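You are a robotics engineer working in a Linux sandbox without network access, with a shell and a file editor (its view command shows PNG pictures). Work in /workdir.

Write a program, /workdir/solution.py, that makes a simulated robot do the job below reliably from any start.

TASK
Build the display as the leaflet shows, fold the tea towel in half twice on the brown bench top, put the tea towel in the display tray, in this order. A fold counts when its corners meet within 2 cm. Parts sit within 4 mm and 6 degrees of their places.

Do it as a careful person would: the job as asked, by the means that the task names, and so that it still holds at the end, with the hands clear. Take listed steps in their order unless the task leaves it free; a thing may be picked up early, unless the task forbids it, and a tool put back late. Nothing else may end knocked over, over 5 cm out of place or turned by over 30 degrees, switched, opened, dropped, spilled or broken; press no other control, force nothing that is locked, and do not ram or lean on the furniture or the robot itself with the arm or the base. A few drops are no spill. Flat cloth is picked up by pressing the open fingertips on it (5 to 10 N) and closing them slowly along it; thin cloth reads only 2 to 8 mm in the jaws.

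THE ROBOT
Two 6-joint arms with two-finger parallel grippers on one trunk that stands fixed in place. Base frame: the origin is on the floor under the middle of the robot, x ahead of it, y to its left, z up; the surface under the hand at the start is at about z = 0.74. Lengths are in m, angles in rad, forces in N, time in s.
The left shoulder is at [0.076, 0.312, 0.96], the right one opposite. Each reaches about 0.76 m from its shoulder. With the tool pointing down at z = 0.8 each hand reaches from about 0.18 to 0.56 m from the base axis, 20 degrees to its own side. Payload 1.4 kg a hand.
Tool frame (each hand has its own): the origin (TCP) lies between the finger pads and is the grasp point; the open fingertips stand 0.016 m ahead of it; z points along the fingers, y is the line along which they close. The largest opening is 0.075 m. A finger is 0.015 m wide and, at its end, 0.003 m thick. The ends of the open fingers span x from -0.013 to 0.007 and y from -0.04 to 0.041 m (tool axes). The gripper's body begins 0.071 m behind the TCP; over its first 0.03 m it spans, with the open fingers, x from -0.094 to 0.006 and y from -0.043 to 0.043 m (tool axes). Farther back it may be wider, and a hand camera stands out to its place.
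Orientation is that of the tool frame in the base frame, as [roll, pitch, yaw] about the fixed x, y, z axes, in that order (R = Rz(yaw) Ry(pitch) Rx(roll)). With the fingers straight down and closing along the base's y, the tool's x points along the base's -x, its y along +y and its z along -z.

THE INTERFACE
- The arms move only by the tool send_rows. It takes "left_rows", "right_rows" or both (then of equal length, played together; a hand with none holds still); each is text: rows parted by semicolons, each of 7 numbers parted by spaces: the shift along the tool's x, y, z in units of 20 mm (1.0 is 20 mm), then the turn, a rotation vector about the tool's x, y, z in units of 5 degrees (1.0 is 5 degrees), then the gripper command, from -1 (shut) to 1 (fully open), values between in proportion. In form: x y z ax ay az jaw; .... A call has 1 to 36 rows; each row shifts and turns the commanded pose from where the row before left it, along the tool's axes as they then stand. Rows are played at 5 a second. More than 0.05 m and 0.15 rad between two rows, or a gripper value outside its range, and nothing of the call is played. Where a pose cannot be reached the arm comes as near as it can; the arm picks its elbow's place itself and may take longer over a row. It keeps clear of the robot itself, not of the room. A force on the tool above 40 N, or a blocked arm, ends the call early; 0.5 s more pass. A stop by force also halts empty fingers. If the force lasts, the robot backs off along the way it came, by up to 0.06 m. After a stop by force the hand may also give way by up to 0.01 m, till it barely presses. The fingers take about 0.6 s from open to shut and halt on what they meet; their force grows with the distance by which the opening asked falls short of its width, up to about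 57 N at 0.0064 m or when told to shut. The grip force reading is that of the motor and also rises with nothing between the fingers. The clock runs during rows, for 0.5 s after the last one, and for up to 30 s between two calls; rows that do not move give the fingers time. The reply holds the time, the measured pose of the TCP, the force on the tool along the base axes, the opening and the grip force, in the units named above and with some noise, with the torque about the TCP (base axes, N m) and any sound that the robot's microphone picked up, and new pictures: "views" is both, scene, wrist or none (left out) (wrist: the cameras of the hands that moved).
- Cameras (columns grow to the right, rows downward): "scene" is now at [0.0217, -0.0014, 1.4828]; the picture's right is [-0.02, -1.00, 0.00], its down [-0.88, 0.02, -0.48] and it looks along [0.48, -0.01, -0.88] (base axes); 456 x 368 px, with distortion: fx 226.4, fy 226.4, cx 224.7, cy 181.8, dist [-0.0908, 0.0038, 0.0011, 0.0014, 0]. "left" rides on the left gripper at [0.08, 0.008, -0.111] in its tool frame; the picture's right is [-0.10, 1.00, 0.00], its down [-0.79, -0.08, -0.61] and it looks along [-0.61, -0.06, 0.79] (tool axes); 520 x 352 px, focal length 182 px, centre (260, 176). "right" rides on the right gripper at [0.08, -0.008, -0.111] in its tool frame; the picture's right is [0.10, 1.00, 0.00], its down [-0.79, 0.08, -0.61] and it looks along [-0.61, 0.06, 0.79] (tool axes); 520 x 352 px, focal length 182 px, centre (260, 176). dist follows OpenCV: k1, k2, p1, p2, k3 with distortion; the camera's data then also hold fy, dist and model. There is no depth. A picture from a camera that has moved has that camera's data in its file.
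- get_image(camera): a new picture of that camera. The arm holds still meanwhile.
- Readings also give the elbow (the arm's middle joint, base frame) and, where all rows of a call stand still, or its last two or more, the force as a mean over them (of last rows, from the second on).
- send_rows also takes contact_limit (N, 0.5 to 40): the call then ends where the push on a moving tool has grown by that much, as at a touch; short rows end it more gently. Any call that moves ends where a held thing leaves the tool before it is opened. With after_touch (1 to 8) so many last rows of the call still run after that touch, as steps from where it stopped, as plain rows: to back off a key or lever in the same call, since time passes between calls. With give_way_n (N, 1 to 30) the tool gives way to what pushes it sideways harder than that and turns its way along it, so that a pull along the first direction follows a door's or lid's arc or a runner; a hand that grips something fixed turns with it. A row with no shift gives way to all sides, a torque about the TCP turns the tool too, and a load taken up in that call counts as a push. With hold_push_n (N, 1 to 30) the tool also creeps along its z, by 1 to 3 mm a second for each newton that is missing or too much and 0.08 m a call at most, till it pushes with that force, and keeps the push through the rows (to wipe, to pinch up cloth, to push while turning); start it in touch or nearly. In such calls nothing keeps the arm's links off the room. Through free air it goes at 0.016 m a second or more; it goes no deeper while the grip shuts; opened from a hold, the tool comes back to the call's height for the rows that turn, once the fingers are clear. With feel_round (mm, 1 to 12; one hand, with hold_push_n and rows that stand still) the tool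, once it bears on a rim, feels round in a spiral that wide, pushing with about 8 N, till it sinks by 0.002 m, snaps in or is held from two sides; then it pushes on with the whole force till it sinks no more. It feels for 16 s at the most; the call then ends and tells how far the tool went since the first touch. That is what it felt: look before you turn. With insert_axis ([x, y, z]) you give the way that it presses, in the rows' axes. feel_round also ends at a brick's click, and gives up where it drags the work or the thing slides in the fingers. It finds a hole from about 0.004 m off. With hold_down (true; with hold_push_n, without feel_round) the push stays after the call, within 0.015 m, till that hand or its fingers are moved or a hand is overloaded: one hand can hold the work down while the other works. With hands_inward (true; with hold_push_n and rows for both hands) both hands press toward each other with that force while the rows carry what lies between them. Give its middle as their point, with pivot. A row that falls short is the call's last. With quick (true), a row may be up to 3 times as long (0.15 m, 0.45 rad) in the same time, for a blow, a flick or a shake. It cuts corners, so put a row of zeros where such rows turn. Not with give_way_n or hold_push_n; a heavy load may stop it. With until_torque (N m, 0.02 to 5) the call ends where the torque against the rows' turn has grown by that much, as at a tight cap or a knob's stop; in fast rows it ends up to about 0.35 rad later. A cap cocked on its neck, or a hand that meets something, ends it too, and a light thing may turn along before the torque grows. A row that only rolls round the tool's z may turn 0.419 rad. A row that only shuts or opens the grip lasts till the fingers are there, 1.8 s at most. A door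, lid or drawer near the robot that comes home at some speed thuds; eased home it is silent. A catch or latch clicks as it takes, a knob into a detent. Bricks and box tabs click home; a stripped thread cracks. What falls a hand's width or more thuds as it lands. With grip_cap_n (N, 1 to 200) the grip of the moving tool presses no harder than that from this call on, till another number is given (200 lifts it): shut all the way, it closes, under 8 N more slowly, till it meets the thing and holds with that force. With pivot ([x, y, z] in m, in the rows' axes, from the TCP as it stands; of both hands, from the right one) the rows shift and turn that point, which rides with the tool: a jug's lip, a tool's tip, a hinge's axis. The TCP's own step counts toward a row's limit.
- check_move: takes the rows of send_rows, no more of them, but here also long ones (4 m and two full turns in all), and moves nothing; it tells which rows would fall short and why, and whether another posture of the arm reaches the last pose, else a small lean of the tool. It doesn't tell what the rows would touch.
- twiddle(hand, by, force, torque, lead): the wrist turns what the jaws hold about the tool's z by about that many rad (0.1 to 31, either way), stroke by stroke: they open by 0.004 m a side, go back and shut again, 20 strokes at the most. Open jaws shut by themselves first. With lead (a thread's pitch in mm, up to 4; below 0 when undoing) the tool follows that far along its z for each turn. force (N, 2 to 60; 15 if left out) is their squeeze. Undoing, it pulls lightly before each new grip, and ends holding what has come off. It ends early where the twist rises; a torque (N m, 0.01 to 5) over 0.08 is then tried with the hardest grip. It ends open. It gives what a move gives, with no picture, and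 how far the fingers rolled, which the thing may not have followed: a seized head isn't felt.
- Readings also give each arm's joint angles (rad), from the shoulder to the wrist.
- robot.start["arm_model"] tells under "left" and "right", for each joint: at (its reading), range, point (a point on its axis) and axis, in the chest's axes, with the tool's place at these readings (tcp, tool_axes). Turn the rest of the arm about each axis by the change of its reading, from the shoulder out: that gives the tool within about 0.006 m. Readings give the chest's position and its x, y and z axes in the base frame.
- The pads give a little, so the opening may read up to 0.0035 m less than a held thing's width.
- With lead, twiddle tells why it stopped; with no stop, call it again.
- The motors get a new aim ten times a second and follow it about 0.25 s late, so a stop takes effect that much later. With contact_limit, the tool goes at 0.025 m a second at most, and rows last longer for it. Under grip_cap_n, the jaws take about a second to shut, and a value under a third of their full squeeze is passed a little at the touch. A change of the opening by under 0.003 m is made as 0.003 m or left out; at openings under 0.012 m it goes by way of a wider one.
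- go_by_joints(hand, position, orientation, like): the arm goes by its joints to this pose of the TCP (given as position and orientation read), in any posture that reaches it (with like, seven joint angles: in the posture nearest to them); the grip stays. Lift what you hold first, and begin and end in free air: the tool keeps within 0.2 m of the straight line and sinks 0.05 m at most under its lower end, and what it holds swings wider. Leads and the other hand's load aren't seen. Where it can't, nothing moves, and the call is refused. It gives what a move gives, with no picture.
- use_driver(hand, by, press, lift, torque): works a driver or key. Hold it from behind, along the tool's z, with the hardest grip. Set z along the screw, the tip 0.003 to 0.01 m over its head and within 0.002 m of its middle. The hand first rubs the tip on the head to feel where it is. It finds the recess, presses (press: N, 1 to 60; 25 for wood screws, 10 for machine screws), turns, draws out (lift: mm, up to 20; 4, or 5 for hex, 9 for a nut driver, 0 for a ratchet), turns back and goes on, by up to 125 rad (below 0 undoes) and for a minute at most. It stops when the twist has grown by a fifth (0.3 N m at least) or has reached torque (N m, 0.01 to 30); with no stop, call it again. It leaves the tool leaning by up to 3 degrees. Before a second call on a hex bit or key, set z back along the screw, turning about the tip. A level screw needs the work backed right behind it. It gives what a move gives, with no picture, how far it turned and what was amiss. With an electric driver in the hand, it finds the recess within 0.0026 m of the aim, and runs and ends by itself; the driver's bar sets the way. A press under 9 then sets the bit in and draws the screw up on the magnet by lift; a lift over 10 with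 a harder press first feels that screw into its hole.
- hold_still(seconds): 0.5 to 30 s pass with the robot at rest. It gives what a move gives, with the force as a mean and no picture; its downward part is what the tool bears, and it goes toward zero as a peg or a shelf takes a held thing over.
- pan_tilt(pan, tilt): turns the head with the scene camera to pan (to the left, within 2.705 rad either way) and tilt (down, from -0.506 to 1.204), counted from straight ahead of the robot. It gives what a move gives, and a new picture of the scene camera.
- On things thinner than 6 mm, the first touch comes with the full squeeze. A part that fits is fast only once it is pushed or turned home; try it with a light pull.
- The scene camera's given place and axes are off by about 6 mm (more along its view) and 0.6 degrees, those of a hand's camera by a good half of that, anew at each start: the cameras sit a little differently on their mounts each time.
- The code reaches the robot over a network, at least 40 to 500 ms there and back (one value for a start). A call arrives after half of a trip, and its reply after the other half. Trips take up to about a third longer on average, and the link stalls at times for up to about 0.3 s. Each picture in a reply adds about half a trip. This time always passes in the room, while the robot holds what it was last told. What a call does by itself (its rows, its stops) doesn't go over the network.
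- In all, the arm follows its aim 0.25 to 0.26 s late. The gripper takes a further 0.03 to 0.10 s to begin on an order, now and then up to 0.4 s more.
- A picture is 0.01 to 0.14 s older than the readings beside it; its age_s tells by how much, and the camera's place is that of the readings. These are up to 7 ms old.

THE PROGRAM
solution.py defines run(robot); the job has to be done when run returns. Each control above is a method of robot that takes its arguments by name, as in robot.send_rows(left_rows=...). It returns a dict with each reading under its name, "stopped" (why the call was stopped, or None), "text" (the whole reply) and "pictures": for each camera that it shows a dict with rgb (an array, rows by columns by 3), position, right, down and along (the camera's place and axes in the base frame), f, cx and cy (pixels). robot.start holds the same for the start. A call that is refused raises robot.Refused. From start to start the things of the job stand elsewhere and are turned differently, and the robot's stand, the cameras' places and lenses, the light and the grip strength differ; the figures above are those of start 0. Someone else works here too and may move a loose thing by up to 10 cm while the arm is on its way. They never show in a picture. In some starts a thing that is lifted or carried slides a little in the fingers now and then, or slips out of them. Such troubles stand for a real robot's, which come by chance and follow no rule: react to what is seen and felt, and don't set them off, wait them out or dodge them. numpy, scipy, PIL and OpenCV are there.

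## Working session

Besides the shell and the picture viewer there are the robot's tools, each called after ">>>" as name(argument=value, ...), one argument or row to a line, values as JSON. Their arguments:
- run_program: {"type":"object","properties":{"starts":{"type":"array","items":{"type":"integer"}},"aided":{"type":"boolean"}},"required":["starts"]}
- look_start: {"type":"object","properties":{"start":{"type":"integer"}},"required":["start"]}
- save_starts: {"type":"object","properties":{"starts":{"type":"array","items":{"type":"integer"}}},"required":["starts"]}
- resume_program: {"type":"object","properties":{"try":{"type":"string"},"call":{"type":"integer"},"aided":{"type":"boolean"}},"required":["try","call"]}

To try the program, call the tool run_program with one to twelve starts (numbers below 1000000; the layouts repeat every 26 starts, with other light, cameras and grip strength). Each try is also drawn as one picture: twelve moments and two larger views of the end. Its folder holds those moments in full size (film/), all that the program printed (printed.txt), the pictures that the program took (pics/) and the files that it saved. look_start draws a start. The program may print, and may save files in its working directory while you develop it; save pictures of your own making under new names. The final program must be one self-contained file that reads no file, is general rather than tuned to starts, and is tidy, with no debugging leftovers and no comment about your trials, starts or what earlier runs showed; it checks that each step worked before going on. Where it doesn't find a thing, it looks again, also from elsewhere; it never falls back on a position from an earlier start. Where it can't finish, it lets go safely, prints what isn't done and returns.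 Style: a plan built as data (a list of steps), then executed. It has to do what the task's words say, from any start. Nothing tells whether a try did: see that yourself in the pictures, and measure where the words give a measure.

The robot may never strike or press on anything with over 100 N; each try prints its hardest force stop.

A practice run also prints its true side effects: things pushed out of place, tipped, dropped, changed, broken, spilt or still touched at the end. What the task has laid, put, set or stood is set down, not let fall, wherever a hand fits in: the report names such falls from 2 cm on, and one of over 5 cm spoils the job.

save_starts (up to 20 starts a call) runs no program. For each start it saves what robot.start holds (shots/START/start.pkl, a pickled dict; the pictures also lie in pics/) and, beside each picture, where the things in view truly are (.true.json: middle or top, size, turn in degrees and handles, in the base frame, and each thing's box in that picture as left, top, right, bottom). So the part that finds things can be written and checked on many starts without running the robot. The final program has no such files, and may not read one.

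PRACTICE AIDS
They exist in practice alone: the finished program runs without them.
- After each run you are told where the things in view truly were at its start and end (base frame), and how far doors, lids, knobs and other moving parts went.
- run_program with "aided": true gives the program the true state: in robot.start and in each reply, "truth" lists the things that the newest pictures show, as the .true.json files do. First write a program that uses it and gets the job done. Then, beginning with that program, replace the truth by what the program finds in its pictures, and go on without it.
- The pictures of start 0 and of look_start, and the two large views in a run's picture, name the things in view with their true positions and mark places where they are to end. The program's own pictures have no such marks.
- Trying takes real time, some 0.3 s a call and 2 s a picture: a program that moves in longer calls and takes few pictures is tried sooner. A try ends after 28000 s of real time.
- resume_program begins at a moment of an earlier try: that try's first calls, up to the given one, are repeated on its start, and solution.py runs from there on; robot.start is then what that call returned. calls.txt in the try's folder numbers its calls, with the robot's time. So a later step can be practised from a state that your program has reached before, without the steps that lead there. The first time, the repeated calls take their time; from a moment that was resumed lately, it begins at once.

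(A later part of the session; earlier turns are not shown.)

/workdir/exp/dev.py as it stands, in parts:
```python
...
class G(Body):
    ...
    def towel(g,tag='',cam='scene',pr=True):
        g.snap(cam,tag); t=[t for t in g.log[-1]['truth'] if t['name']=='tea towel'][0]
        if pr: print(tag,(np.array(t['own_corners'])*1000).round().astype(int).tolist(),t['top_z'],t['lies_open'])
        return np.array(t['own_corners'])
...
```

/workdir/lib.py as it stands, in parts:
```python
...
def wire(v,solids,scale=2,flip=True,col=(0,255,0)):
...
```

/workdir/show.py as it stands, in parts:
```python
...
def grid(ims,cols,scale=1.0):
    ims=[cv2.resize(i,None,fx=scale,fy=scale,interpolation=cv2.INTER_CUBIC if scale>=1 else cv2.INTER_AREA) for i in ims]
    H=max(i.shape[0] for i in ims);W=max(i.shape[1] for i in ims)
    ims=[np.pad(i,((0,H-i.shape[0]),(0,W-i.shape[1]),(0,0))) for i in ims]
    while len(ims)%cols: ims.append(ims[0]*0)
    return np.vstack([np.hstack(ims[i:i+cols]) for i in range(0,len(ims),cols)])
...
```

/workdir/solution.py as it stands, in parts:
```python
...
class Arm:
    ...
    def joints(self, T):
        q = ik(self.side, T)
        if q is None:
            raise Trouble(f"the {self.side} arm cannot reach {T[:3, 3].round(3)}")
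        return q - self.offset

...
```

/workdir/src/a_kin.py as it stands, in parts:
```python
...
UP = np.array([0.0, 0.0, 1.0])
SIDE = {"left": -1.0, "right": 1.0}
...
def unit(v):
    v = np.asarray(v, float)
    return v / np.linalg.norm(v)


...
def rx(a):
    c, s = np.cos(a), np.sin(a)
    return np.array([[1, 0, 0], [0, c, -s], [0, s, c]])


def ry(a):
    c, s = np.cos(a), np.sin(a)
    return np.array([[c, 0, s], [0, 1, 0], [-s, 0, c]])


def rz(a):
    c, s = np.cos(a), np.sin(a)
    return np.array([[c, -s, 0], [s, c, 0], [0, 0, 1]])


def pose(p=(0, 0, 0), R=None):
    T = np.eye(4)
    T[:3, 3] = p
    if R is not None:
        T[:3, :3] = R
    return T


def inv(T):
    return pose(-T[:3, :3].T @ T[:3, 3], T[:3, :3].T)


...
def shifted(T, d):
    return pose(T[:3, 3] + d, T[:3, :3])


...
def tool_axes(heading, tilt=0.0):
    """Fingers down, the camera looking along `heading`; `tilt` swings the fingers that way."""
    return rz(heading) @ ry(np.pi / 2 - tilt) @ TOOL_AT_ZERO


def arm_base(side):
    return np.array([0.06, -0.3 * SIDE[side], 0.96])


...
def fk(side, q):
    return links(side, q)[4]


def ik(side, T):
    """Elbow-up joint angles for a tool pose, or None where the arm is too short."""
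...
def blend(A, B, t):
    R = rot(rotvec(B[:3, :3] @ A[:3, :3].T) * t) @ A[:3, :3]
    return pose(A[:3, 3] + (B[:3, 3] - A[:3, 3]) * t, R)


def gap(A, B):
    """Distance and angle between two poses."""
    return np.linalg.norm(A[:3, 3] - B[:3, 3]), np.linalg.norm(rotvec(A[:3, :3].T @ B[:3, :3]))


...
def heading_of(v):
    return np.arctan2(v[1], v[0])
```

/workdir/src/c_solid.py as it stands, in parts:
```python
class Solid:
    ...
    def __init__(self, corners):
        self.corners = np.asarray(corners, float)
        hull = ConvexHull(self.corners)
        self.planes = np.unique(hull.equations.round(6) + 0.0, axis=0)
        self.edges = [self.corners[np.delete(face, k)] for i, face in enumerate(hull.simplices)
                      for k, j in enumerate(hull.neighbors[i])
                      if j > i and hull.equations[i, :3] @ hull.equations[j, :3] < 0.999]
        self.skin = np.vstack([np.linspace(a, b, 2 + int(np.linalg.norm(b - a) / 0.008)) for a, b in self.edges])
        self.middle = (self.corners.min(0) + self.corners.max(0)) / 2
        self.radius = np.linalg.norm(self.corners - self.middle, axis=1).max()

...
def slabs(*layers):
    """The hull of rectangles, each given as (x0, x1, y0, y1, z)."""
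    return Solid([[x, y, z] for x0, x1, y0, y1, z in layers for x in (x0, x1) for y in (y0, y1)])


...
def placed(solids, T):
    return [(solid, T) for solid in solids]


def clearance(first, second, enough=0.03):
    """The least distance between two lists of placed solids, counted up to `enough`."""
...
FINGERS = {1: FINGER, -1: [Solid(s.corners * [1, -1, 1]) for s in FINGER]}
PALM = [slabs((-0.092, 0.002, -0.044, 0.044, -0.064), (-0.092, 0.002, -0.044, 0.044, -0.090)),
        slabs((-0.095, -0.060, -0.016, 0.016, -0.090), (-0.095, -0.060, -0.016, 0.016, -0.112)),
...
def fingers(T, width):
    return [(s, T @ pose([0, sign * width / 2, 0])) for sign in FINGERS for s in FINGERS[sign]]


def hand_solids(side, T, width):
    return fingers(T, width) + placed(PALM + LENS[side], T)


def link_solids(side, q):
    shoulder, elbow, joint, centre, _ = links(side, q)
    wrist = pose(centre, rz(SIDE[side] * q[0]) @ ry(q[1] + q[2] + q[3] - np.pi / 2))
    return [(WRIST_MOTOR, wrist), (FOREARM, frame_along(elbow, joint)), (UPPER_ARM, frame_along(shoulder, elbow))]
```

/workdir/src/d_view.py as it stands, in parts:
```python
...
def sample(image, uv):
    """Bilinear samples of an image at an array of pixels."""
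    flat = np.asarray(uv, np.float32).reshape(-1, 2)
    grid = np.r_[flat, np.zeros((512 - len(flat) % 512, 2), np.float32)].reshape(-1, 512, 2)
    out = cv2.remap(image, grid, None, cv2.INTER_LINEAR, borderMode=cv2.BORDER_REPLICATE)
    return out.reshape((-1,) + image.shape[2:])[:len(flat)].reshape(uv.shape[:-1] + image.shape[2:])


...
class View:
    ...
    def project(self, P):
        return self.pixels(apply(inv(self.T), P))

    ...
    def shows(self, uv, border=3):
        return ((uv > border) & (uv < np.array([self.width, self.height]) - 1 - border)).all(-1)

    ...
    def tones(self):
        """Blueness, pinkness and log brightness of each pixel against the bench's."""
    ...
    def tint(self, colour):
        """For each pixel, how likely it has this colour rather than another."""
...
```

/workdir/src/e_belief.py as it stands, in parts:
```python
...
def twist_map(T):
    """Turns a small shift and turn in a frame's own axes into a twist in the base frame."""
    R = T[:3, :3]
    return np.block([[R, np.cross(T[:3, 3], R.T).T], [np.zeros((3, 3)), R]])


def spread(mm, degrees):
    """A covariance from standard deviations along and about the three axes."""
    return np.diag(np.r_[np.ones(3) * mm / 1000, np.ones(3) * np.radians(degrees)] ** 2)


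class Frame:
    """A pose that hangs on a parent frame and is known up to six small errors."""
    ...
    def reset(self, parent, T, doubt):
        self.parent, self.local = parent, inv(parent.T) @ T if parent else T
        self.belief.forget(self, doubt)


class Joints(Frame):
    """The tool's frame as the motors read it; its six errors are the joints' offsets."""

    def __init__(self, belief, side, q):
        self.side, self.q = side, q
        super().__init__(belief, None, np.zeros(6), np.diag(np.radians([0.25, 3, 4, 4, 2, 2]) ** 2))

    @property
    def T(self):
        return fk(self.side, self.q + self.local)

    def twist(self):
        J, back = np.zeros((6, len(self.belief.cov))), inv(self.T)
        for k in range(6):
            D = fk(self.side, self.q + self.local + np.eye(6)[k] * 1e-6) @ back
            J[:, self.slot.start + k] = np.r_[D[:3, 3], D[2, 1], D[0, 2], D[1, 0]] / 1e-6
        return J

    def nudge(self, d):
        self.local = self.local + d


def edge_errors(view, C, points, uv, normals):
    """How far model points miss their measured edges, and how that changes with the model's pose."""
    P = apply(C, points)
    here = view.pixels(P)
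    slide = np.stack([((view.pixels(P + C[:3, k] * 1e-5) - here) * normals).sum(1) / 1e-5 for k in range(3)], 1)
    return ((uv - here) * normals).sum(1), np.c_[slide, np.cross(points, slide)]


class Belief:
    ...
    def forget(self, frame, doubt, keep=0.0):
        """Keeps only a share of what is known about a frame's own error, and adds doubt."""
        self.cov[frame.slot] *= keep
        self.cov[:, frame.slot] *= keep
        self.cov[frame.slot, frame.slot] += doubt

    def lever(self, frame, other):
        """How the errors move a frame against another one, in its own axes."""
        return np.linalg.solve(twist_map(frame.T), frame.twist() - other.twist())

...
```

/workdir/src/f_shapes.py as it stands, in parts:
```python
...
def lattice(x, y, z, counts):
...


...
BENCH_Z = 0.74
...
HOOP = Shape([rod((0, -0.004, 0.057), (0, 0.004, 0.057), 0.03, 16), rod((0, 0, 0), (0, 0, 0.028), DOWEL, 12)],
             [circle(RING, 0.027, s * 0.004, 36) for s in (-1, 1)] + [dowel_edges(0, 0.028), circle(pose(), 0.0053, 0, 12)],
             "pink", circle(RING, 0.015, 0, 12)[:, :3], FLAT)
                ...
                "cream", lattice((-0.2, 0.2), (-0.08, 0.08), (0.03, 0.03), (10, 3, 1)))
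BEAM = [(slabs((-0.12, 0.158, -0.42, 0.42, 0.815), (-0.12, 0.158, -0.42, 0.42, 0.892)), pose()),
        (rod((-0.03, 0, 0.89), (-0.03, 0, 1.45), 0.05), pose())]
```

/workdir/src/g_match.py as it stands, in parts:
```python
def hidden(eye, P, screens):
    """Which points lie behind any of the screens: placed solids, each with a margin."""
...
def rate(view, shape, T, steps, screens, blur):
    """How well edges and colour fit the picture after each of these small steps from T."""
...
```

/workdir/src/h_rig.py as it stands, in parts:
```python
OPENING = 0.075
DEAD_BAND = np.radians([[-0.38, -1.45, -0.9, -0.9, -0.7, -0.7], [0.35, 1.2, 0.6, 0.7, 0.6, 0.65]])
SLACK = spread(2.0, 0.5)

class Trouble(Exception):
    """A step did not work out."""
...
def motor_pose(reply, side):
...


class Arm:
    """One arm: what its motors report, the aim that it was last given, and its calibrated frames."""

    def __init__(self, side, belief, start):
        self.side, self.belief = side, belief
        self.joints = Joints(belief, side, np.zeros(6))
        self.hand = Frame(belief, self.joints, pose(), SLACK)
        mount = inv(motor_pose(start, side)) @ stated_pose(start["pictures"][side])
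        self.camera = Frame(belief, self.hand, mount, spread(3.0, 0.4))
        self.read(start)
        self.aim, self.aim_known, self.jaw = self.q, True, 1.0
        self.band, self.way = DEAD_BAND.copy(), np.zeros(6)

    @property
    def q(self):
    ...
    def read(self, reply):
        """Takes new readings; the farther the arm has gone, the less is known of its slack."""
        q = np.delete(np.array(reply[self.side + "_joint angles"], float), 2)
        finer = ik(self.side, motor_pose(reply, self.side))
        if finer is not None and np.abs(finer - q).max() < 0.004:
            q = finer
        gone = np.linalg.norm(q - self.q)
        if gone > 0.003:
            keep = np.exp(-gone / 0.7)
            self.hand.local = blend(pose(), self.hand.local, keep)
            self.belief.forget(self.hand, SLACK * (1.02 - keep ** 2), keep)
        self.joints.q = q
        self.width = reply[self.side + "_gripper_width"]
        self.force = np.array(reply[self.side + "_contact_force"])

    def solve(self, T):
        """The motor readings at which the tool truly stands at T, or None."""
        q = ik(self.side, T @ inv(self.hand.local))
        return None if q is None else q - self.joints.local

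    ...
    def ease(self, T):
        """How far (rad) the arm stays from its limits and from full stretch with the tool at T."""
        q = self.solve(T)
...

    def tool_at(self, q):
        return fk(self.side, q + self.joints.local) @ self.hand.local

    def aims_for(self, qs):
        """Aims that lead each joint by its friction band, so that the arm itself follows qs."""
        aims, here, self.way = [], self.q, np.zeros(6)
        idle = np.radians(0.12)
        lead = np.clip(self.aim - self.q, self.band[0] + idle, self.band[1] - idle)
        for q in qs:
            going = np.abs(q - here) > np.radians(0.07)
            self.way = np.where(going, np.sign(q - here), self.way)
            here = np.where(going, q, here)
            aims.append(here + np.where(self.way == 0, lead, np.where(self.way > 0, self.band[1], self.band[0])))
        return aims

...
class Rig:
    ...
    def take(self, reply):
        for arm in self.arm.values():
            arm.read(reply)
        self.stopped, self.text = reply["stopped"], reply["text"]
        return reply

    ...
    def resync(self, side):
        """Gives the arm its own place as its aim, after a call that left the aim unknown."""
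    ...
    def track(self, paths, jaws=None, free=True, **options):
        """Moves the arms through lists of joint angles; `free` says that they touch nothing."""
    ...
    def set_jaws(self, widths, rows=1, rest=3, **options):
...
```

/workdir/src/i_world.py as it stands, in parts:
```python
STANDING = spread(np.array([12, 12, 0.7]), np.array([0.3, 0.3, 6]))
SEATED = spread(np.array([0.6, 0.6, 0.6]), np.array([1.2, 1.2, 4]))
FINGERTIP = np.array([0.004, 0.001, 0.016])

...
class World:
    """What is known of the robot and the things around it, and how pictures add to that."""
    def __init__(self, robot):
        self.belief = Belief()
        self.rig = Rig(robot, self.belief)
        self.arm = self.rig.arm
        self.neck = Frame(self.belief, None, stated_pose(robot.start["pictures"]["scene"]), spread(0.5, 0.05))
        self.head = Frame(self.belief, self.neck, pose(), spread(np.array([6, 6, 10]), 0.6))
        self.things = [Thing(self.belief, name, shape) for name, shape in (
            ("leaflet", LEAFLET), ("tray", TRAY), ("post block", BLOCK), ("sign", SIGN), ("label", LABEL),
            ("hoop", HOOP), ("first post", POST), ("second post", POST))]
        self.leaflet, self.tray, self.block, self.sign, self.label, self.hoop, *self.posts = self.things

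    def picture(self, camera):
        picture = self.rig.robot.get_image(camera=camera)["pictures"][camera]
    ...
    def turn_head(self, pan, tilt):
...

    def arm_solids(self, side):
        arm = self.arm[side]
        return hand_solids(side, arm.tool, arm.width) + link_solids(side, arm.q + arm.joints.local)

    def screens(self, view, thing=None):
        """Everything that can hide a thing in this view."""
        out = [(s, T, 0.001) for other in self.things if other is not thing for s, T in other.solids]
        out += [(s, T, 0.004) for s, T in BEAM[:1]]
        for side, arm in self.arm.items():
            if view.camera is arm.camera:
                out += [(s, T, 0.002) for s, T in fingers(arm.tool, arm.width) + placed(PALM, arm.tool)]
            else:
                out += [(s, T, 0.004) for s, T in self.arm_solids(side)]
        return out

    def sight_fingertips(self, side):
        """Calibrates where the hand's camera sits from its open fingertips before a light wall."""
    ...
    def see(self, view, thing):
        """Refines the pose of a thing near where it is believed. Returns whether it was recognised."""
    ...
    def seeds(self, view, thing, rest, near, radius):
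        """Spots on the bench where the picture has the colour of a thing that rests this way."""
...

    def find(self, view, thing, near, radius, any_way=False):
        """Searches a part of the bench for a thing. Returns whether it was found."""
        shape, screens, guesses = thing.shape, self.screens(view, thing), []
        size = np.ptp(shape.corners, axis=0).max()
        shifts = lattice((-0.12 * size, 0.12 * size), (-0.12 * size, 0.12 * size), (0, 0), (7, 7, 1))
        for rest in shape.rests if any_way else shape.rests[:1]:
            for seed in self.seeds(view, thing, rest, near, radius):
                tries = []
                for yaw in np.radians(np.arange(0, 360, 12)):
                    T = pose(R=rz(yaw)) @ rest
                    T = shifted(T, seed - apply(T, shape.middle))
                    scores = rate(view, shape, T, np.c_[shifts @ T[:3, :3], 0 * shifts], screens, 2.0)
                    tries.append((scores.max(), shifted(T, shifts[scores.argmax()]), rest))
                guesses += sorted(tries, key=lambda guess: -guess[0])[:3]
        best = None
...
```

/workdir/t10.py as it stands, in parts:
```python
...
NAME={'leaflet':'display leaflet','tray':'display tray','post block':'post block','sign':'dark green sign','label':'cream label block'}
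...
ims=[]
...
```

```bash
cd /workdir && python3 - <<'E'
def sub(f,a,b,c=1):
    s=open(f).read();assert a in s,(f,a);open(f,'w').write(s.replace(a,b))
f='src/e_belief.py'
s=open(f).read();a=s.index("class Joints");b=s.index("def edge_errors")
s=s[:a]+'''class Joints(Frame):
    """The tool's frame as the joints give it; its six errors are their offsets."""

    def __init__(self, belief, side, q):
        self.side, self.q = side, q
        base = Frame(belief, None, pose(), spread(15, 0.05))
        super().__init__(belief, base, np.zeros(6), np.diag(np.radians([0.25, 1, 1.7, 3, 1.2, 2.5]) ** 2))
        belief.assume(np.linalg.solve(twist_map(self.T), self.twist())[:3], 0.003)

    @property
    def T(self):
        return self.parent.T @ fk(self.side, self.q + self.local)

    def twist(self):
        J, back = self.parent.twist(), inv(self.T)
        for k in range(6):
            D = self.parent.T @ fk(self.side, self.q + self.local + np.eye(6)[k] * 1e-6) @ back
            J[:, self.slot.start + k] = np.r_[D[:3, 3], D[2, 1], D[0, 2], D[1, 0]] / 1e-6
        return J

    def nudge(self, d):
        self.local = self.local + d


'''+s[b:]
s=s.replace('''    def lever(self''','''    def assume(self, A, sigma):
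        """Takes it that the errors, weighed by the rows of A, cancel to within sigma."""
        PA = self.cov @ A.T
        self.cov = self.cov - PA @ np.linalg.solve(A @ PA + np.eye(len(A)) * sigma ** 2, PA.T)

    def lever(self''')
open(f,'w').write(s)
f='src/h_rig.py'
sub(f,"[[-0.38, -1.45, -0.9, -0.9, -0.7, -0.7], [0.35, 1.2, 0.6, 0.7, 0.6, 0.65]])","[[-0.53, -1.45, -0.9, -0.9, -0.7, -0.7], [0.5, 1.2, 0.6, 0.7, 0.6, 0.65]])\nBACKLASH = np.radians([0.16, 0, 0, 0, 0, 0])")
sub(f,"spread(2.0, 0.5)","spread(1.5, 0.35)")
sub(f,'''Joints(belief, side, np.zeros(6))''','''Joints(belief, side, joint_readings(start, side))''')
sub(f,'''        self.read(start)
        self.aim, self.aim_known, self.jaw = self.q, True, 1.0
        self.band, self.way = DEAD_BAND.copy(), np.zeros(6)
''','''        self.aim, self.aim_known, self.jaw = self.q, True, 1.0
        self.band, self.way, self.turned = DEAD_BAND.copy(), np.zeros(6), self.q
        self.read(start)
''')
sub(f,'''        q = np.delete(np.array(reply[self.side + "_joint angles"], float), 2)
        finer = ik(self.side, motor_pose(reply, self.side))
        if finer is not None and np.abs(finer - q).max() < 0.004:
            q = finer
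''','''        motors = joint_readings(reply, self.side)
        q = self.turned = np.clip(self.turned, motors - BACKLASH, motors + BACKLASH)
''')
sub(f,'''class Arm:''','''def joint_readings(reply, side):
    """The six joint angles, taken from the tool's pose where that gives them more finely."""
    q = np.delete(np.array(reply[side + "_joint angles"], float), 2)
    finer = ik(side, motor_pose(reply, side))
    return finer if finer is not None and np.abs(finer - q).max() < 0.004 else q


class Arm:''')
sub(f,"ik(self.side, T @ inv(self.hand.local))","ik(self.side, inv(self.joints.parent.T) @ T @ inv(self.hand.local))")
sub(f,"return fk(self.side, q + self.joints.local) @ self.hand.local","return self.joints.parent.T @ fk(self.side, q + self.joints.local) @ self.hand.local")
sub(f,'''            self.way = np.where(going, np.sign(q - here), self.way)
''','''            way = np.where(going, np.sign(q - here), self.way)
            self.way, self.turned = way, np.where(way != self.way, here, self.turned)
''')
sub(f,'''    def aims_for(''','''    def solids(self, q, width):
        """The hand's and the links' solids at these joint angles; the upper arm comes last."""
        base = self.joints.parent.T
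        return (hand_solids(self.side, self.tool_at(q), width)
                + [(s, base @ T) for s, T in link_solids(self.side, q + self.joints.local)])

    def aims_for(''')
f='src/i_world.py'
sub(f,"0.004, 0.001, 0.016]","0.0047, 0.002, 0.0164]")
sub(f,'''    def arm_solids(self, side):
        arm = self.arm[side]
        return hand_solids(side, arm.tool, arm.width) + link_solids(side, arm.q + arm.joints.local)

''','')
sub(f,"for side, arm in self.arm.items():\n            if view","for arm in self.arm.values():\n            if view")
sub(f,"self.arm_solids(side)]","arm.solids(arm.q, arm.width)]")
sub(f,'''    def find(self, view, thing, near, radius, any_way=False):''','''    def find(self, view, thing, near, radius, any_way=False, seeds=None):''')
sub(f,"for seed in self.seeds(view, thing, rest, near, radius):","for seed in self.seeds(view, thing, rest, near, radius) if seeds is None else seeds:")
s=open(f).read()
s+='''
    def cloth_map(self, view, cell):
        """The bench from above: places, how blue each one is, and whether the picture shows it."""
        xs, ys = np.arange(0.1, 0.9, cell), np.arange(-0.8, 0.7, cell)
        P = np.stack(np.meshgrid(xs, ys, [BENCH_Z + 0.002], indexing="ij"), -1)[:, :, 0]
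        uv = view.project(P)
        shown = view.shows(uv)
        shown[shown] = ~hidden(view.T[:3, 3], P[shown], self.screens(view))
        return P, uv, shown

    def find_towel(self, view):
        """Finds the towel's rough outline as the largest patch with its blue in it."""
        P, uv, shown = self.cloth_map(view, 0.004)
        blue = (sample(view.tint("blue"), uv) > 0.6) & shown
        pale = ndimage.binary_opening((sample(view.tones(), uv)[..., 0] > 0.33) & shown)
        labels, count = ndimage.label(pale & ndimage.binary_dilation(blue, iterations=4))
        votes = np.bincount(labels[blue], minlength=count + 2)[1:]
        if votes.max() < 300:
            return False
        self.towel = cv2.convexHull(P[labels == 1 + votes.argmax()][:, :2].astype(np.float32))[:, 0].astype(float)
        return True
'''
s=s.replace("*self.posts = self.things\n","*self.posts = self.things\n        self.towel = None\n")
open(f,'w').write(s)
sub('src/f_shapes.py',"BEAM = [","BENCH = [(slabs((0.1, 1.1, -1.0, 1.0, BENCH_Z - 0.1), (0.1, 1.1, -1.0, 1.0, BENCH_Z)), pose())]\nBEAM = [")
sub('src/c_solid.py',"-0.044, 0.044, -0.064)","-0.042, 0.042, -0.061)")
sub('src/c_solid.py',"(-0.092, 0.002, -0.044, 0.044, -0.090)","(-0.088, -0.004, -0.042, 0.042, -0.088)")
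sub('src/c_solid.py',"np.linspace(a, b, 2 + int(np.linalg.norm(b - a) / 0.008))","np.linspace(a, b, 2 + min(30, int(np.linalg.norm(b - a) / 0.008)))")
E
cat > src/j_moves.py <<'E'


OTHER = {"left": "right", "right": "left"}
SIGHT = np.array([-np.sin(0.26), 0, np.cos(0.26)])
EYE = np.array([0.08, 0, -0.111])


def viewpoint(target, distance, heading, tilt):
    """The tool pose at which the hand's camera sees a target just past the fingers."""
    R = tool_axes(heading, tilt)
    return pose(target - R @ (SIGHT * distance + EYE), R)


def drawn_back(T, distance):
    return T @ pose([0, 0, -distance])


class Mover:
    """Moves the arms through the room without touching what is known to be there."""

    def __init__(self, world):
        self.world, self.rig, self.arm = world, world.rig, world.arm

    def held(self, side):
        return [thing for thing in self.world.things if thing.parent is self.arm[side].hand]

    def obstacles(self, side, ignore=(), other_arm=True):
        other, held = self.arm[OTHER[side]], self.held(side)
        things = [s for thing in self.world.things if thing not in ignore and thing not in held for s in thing.solids]
        return things + BENCH + BEAM + (other.solids(other.q, other.width) if other_arm else [])

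    def room(self, side, q, obstacles, width=None, enough=0.03, load=True):
        """The least distance of the arm, and what it holds, from the obstacles at these joint angles."""
        arm = self.arm[side]
        solids = arm.solids(q, arm.width if width is None else width)
        held = [s for thing in self.held(side) if load for s in placed(thing.shape.solids, arm.tool_at(q) @ thing.local)]
        return min(clearance(solids[:-1] + held, obstacles, enough), clearance(solids[:-3] + held, solids[-1:], enough))

    def fits(self, side, T, obstacles, margin, ease=0.06, **options):
        arm = self.arm[side]
        return arm.ease(T) > ease and self.room(side, arm.solve(T), obstacles, enough=margin, **options) >= margin

    def within_reach(self, side, T):
        """The pose, drawn in toward the shoulder as far as needed."""
        inward = unit((arm_base(side) - T[:3, 3]) * (1, 1, 0))
        for _ in range(20):
            if self.arm[side].ease(T) > 0.1:
                break
            T = shifted(T, inward * 0.015)
        return T

    def route(self, side, T):
        """A clear way to a pose, as joint angles, or None."""
        arm, obstacles, rng = self.arm[side], self.obstacles(side), np.random.default_rng(0)
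        ends = [arm.q, arm.need(T)]
        poses = [arm.tool, T]
        rooms = [self.room(side, q, obstacles) for q in ends]

        def clear(q):
            away = [np.dot(gap(arm.tool_at(q), P), (1, 0.05)) for P in poses]
            need = min(0.025, *(room - 0.003 + 0.3 * d for room, d in zip(rooms, away)))
            return self.room(side, q, obstacles, enough=max(need, 0.001)) >= need

        detours = [[]] + [[shifted(poses[0], UP * a), shifted(T, UP * b)]
                          for a, b in ((0.04, 0.04), (0.1, 0.03), (0.03, 0.1), (0.1, 0.1), (0.17, 0.17))]
        for _ in range(60):
            between = shifted(blend(*poses, rng.uniform(0.2, 0.8)), rng.normal((0, 0, 0.12), 0.08))
            detours.append([shifted(poses[0], UP * rng.uniform(0, 0.12)), between, shifted(T, UP * rng.uniform(0, 0.12))])
        for detour in detours:
            detour = [self.within_reach(side, P) for P in detour]
            if any(arm.ease(P) < 0.02 for P in detour):
                continue
            stops, path = [ends[0]] + [arm.solve(P) for P in detour] + [ends[1]], []
            for a, b in zip(stops, stops[1:]):
                count = 1 + int(max(gap(arm.tool_at(a), arm.tool_at(b))[0] / 0.03, np.abs(b - a).max() / 0.1))
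                path += list(np.linspace(a, b, count + 1)[1:])
            if all(clear(q) for q in path[::3] + path[1::3] + path[2::3]):
                return path
        return None

    def go(self, side, T):
        """Goes to a pose through free air."""
        if not self.arm[side].aim_known:
            self.rig.resync(side)
        path = self.route(side, T)
        if path is None:
            raise Trouble(f"no clear way for the {side} arm")
        before = path[-2] if len(path) > 1 else self.arm[side].q
        path[-1:] = [before + (path[-1] - before) * share for share in (0.6, 0.9, 1.0)]
        if not self.rig.track({side: path}):
            raise Trouble(f"the {side} arm was stopped: {self.rig.stopped}")

    def park(self, side):
        """Takes a hand out to its own side, clear of the head's view."""
        self.go(side, pose([0.36, -0.56 * SIDE[side], 1.1], tool_axes(-0.35 * SIDE[side], 1.3)))

    def viewpoints(self, side, target, wishes):
        """Clear poses near the wished (distance, heading from the shoulder's, tilt) that look at a target."""
        outward, obstacles = heading_of(target - arm_base(side)), self.obstacles(side)
        for distance, heading, tilt in wishes:
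            for more in (0, 0.04, 0.08, 0.14):
                T = self.within_reach(side, viewpoint(target, distance + more, outward + heading, tilt + more))
                if self.fits(side, T, obstacles, 0.03):
                    yield T
                    break
E
cat > src/k_survey.py <<'E'


CALIBRATION_VIEWS = [(0.3, 0, 0.6), (0.27, 0.9, 0.35), (0.27, 0, -0.15), (0.27, -0.9, 0.35), (0.24, 0, 0.2)]
BLOCK_PLACES = (0.05, -0.015, -0.06)


class Surveyor(Mover):
    """Looks for things and keeps track of them."""

    def look(self, camera, things):
        """Takes a picture and returns those of the things that it confirms."""
        view = self.world.picture(camera)
        return [thing for thing in things if self.world.see(view, thing)]

    def calibrate_cameras(self):
        self.rig.set_jaws({side: OPENING for side in SIDE})
        for side in SIDE:
            self.park(side)
            for turn in (0.3, -0.6, 0.9, None):
                if self.world.sight_fingertips(side):
                    break
                if turn is None:
                    raise Trouble(f"the {side} fingertips cannot be made out")
                self.go(side, self.arm[side].tool @ pose(R=rx(turn * 0.5) @ ry(0.1)))

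    def fill_block(self, view):
        """Tells the block's ends apart by the hoop, and puts the hoop and the posts in their holes."""
        world, block = self.world, self.world.block
        scores = [rate(view, HOOP, block.T @ pose([s * BLOCK_PLACES[0], 0, 0.004]), np.zeros((1, 6)), [], 1.2)[0]
                  for s in (1, -1)]
        if scores[1] > scores[0]:
            block.reset(None, block.T @ pose(R=rz(np.pi)), STANDING)
        for thing, x in zip([world.hoop, *world.posts], BLOCK_PLACES):
            thing.reset(block, block.T @ pose([x, 0, 0.004]), SEATED)
            thing.known = True

    def find_missing(self, view):
        world = self.world
        if world.towel is None and not world.find_towel(view):
            return
        middle = np.r_[(world.towel.min(0) + world.towel.max(0)) / 2, BENCH_Z]
        if not world.leaflet.known:
            behind = lattice((0.28, 0.46), (-0.08, 0.08), (0.133, 0.133), (3, 3, 1)) + middle
            world.find(view, world.leaflet, middle, 1.0, seeds=behind)
        for thing in (world.tray, world.block, world.sign, world.label):
            if not thing.known and world.find(view, thing, middle, 0.72) and thing is world.block:
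                self.fill_block(view)

    def missing(self):
        return [thing.name for thing in self.world.things[1:] if not thing.known] + ["towel"] * (self.world.towel is None)

    def survey(self):
        """Finds everything with the head, or else with the hands' cameras."""
        world = self.world
        for pan in (0.0, 0.3, -0.3):
            self.find_missing(world.turn_head(pan, 1.1))
            if not self.missing():
                break
        if pan:
            world.turn_head(0.0, 1.1)
        for side in SIDE:
            for y in (0.45, 0.25) if self.missing() else ():
                for T in self.viewpoints(side, np.array([0.45, -SIDE[side] * y, BENCH_Z]), [(0.42, 0, 0.3)]):
                    self.go(side, T)
                    self.find_missing(world.picture(side))
        if self.missing():
            raise Trouble("not found: " + ", ".join(self.missing()))

    def calibrate_arm(self, side):
        """Looks at the things on one side from several postures, which shows the joints' offsets."""
        world = self.world
        things = [world.tray] if side == "right" else [world.block, world.sign, world.label, world.hoop, *world.posts]
        target = np.mean([thing.middle for thing in things[:4]], 0)
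        good = 0
        for T in self.viewpoints(side, target, CALIBRATION_VIEWS):
            self.go(side, T)
            good += bool(self.look(side, things))
        if good < 2:
            raise Trouble(f"the {side} camera recognises too little")
E
cat > t16.py <<'E'
from t10 import *
class Fake:
    def __init__(s,n,pic): s.start=pickle.load(open(f'shots/{n}/start.pkl','rb'));s.start['pictures']['scene']=pic
for run in sorted(glob.glob('runs/012*')):
    L=pickle.load(open(f'{run}/log.pkl','rb'));n=int(run.split('start')[1])%26
    r=Fake(n,L[2]['pic']);w=World(r);S=Surveyor(w)
    def setq(e):
        for h in SIDE:
            a=w.arm[h]
            if np.abs(a.q-e['arms'][h]['q']).max()>0: a.hand.local=np.eye(4);w.belief.forget(a.hand,SLACK)
            a.joints.q=e['arms'][h]['q']
        r.get_image=lambda camera:dict(pictures={camera:e['pic']})
    for e in L[:2]: setq(e);w.sight_fingertips(e['cam'])
    setq(L[2]);v=w.picture('scene');S.find_missing(v)
    im=wire(v,[s for t in w.things for s in t.solids],1,False);cv2.polylines(im,[v.project(np.c_[w.towel,np.full(len(w.towel),0.74)]).round().astype(np.int32)],True,(0,0,255));ims.append(im[:280])
    for e in L[3:]:
        setq(e);S.look(e['cam'],[w.tray] if e['cam']=='right' else w.things[2:])
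    tr={t['name']:t for t in json.load(open(f'shots/{n}/pics/000_scene.true.json'))['things'] if 'centre' in t}
    print(n,S.missing(),*[((th.middle-tr[NAME[th.name]]['centre'])*1000).round(1) for th in w.things[1:5]],*[np.degrees(a.joints.local).round(1) for a in w.arm.values()])
cv2.imwrite('v/a.png',grid(ims,4,0.9))
E
python3 t16.py
```

```text
2 [] [-4.4 -6.9 -0.5] [-7.2 -3.6  0. ] [-6.8 -2.5 -0.2] [-7.5 -3.3  0. ] [0. 0. 0. 0. 0. 0.] [0. 0. 0. 0. 0. 0.]
6 [] [18.6 -0.6  0.4] [12.4  2.8  0. ] [10.3  1.1 -0.1] [15.   5.  -0.2] [0. 0. 0. 0. 0. 0.] [0. 0. 0. 0. 0. 0.]
7 [] [0.5 1.5 0.4] [ 0.   5.4 -0.2] [ 1.4  5.4 -1.7] [-0.2  5.2  0.6] [ 0.1  0.1  0.1  2.4  0.5 -4.7] [-0.   0.   0.4  0.7 -1.3  2.3]
9 [] [-2.  -2.5  0.1] [ 4.4 -5.4 -0.2] [ 4.4 -3.1  0.2] [ 3.8 -5.6 -0.3] [-0.2 -0.  -0.  -5.5 -1.3  0.4] [-0.1  0.1  0.8  1.5 -0.6 -0.9]
11 [] [ 0.3  5.4 -0.4] [-2.4  1.8 -0.6] [-2.6  1.4  0.2] [ 407.8 -381.4   -0. ] [ 0.  -0.3  0.5  0.8  0.1 -0.7] [-0.1 -0.5  1.5  3.8 -1.5  0.3]
15 [] [-0.5  3.4 -0.1] [-0.3  2.5 -0.8] [-0.7  3.   0.2] [-0.8  1.7 -0. ] [-0.1 -0.1  0.6 -1.8 -0.6  1. ] [-0.1 -0.3  0.6  2.2 -1.1  2. ]
21 [] [11.8  3.5 -0.4] [14.1  6.8  0. ] [13.3  6.9 -0.2] [13.6  6.1  0. ] [0. 0. 0. 0. 0. 0.] [0. 0. 0. 0. 0. 0.]
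23 [] [-10.2  -7.6  -0.2] [ 0.3 -6.3 -0. ] [-0.2 -4.3  0. ] [-0.9 -5.8 -0. ] [0. 0. 0. 0. 0. 0.] [0. 0. 0. 0. 0. 0.]
```

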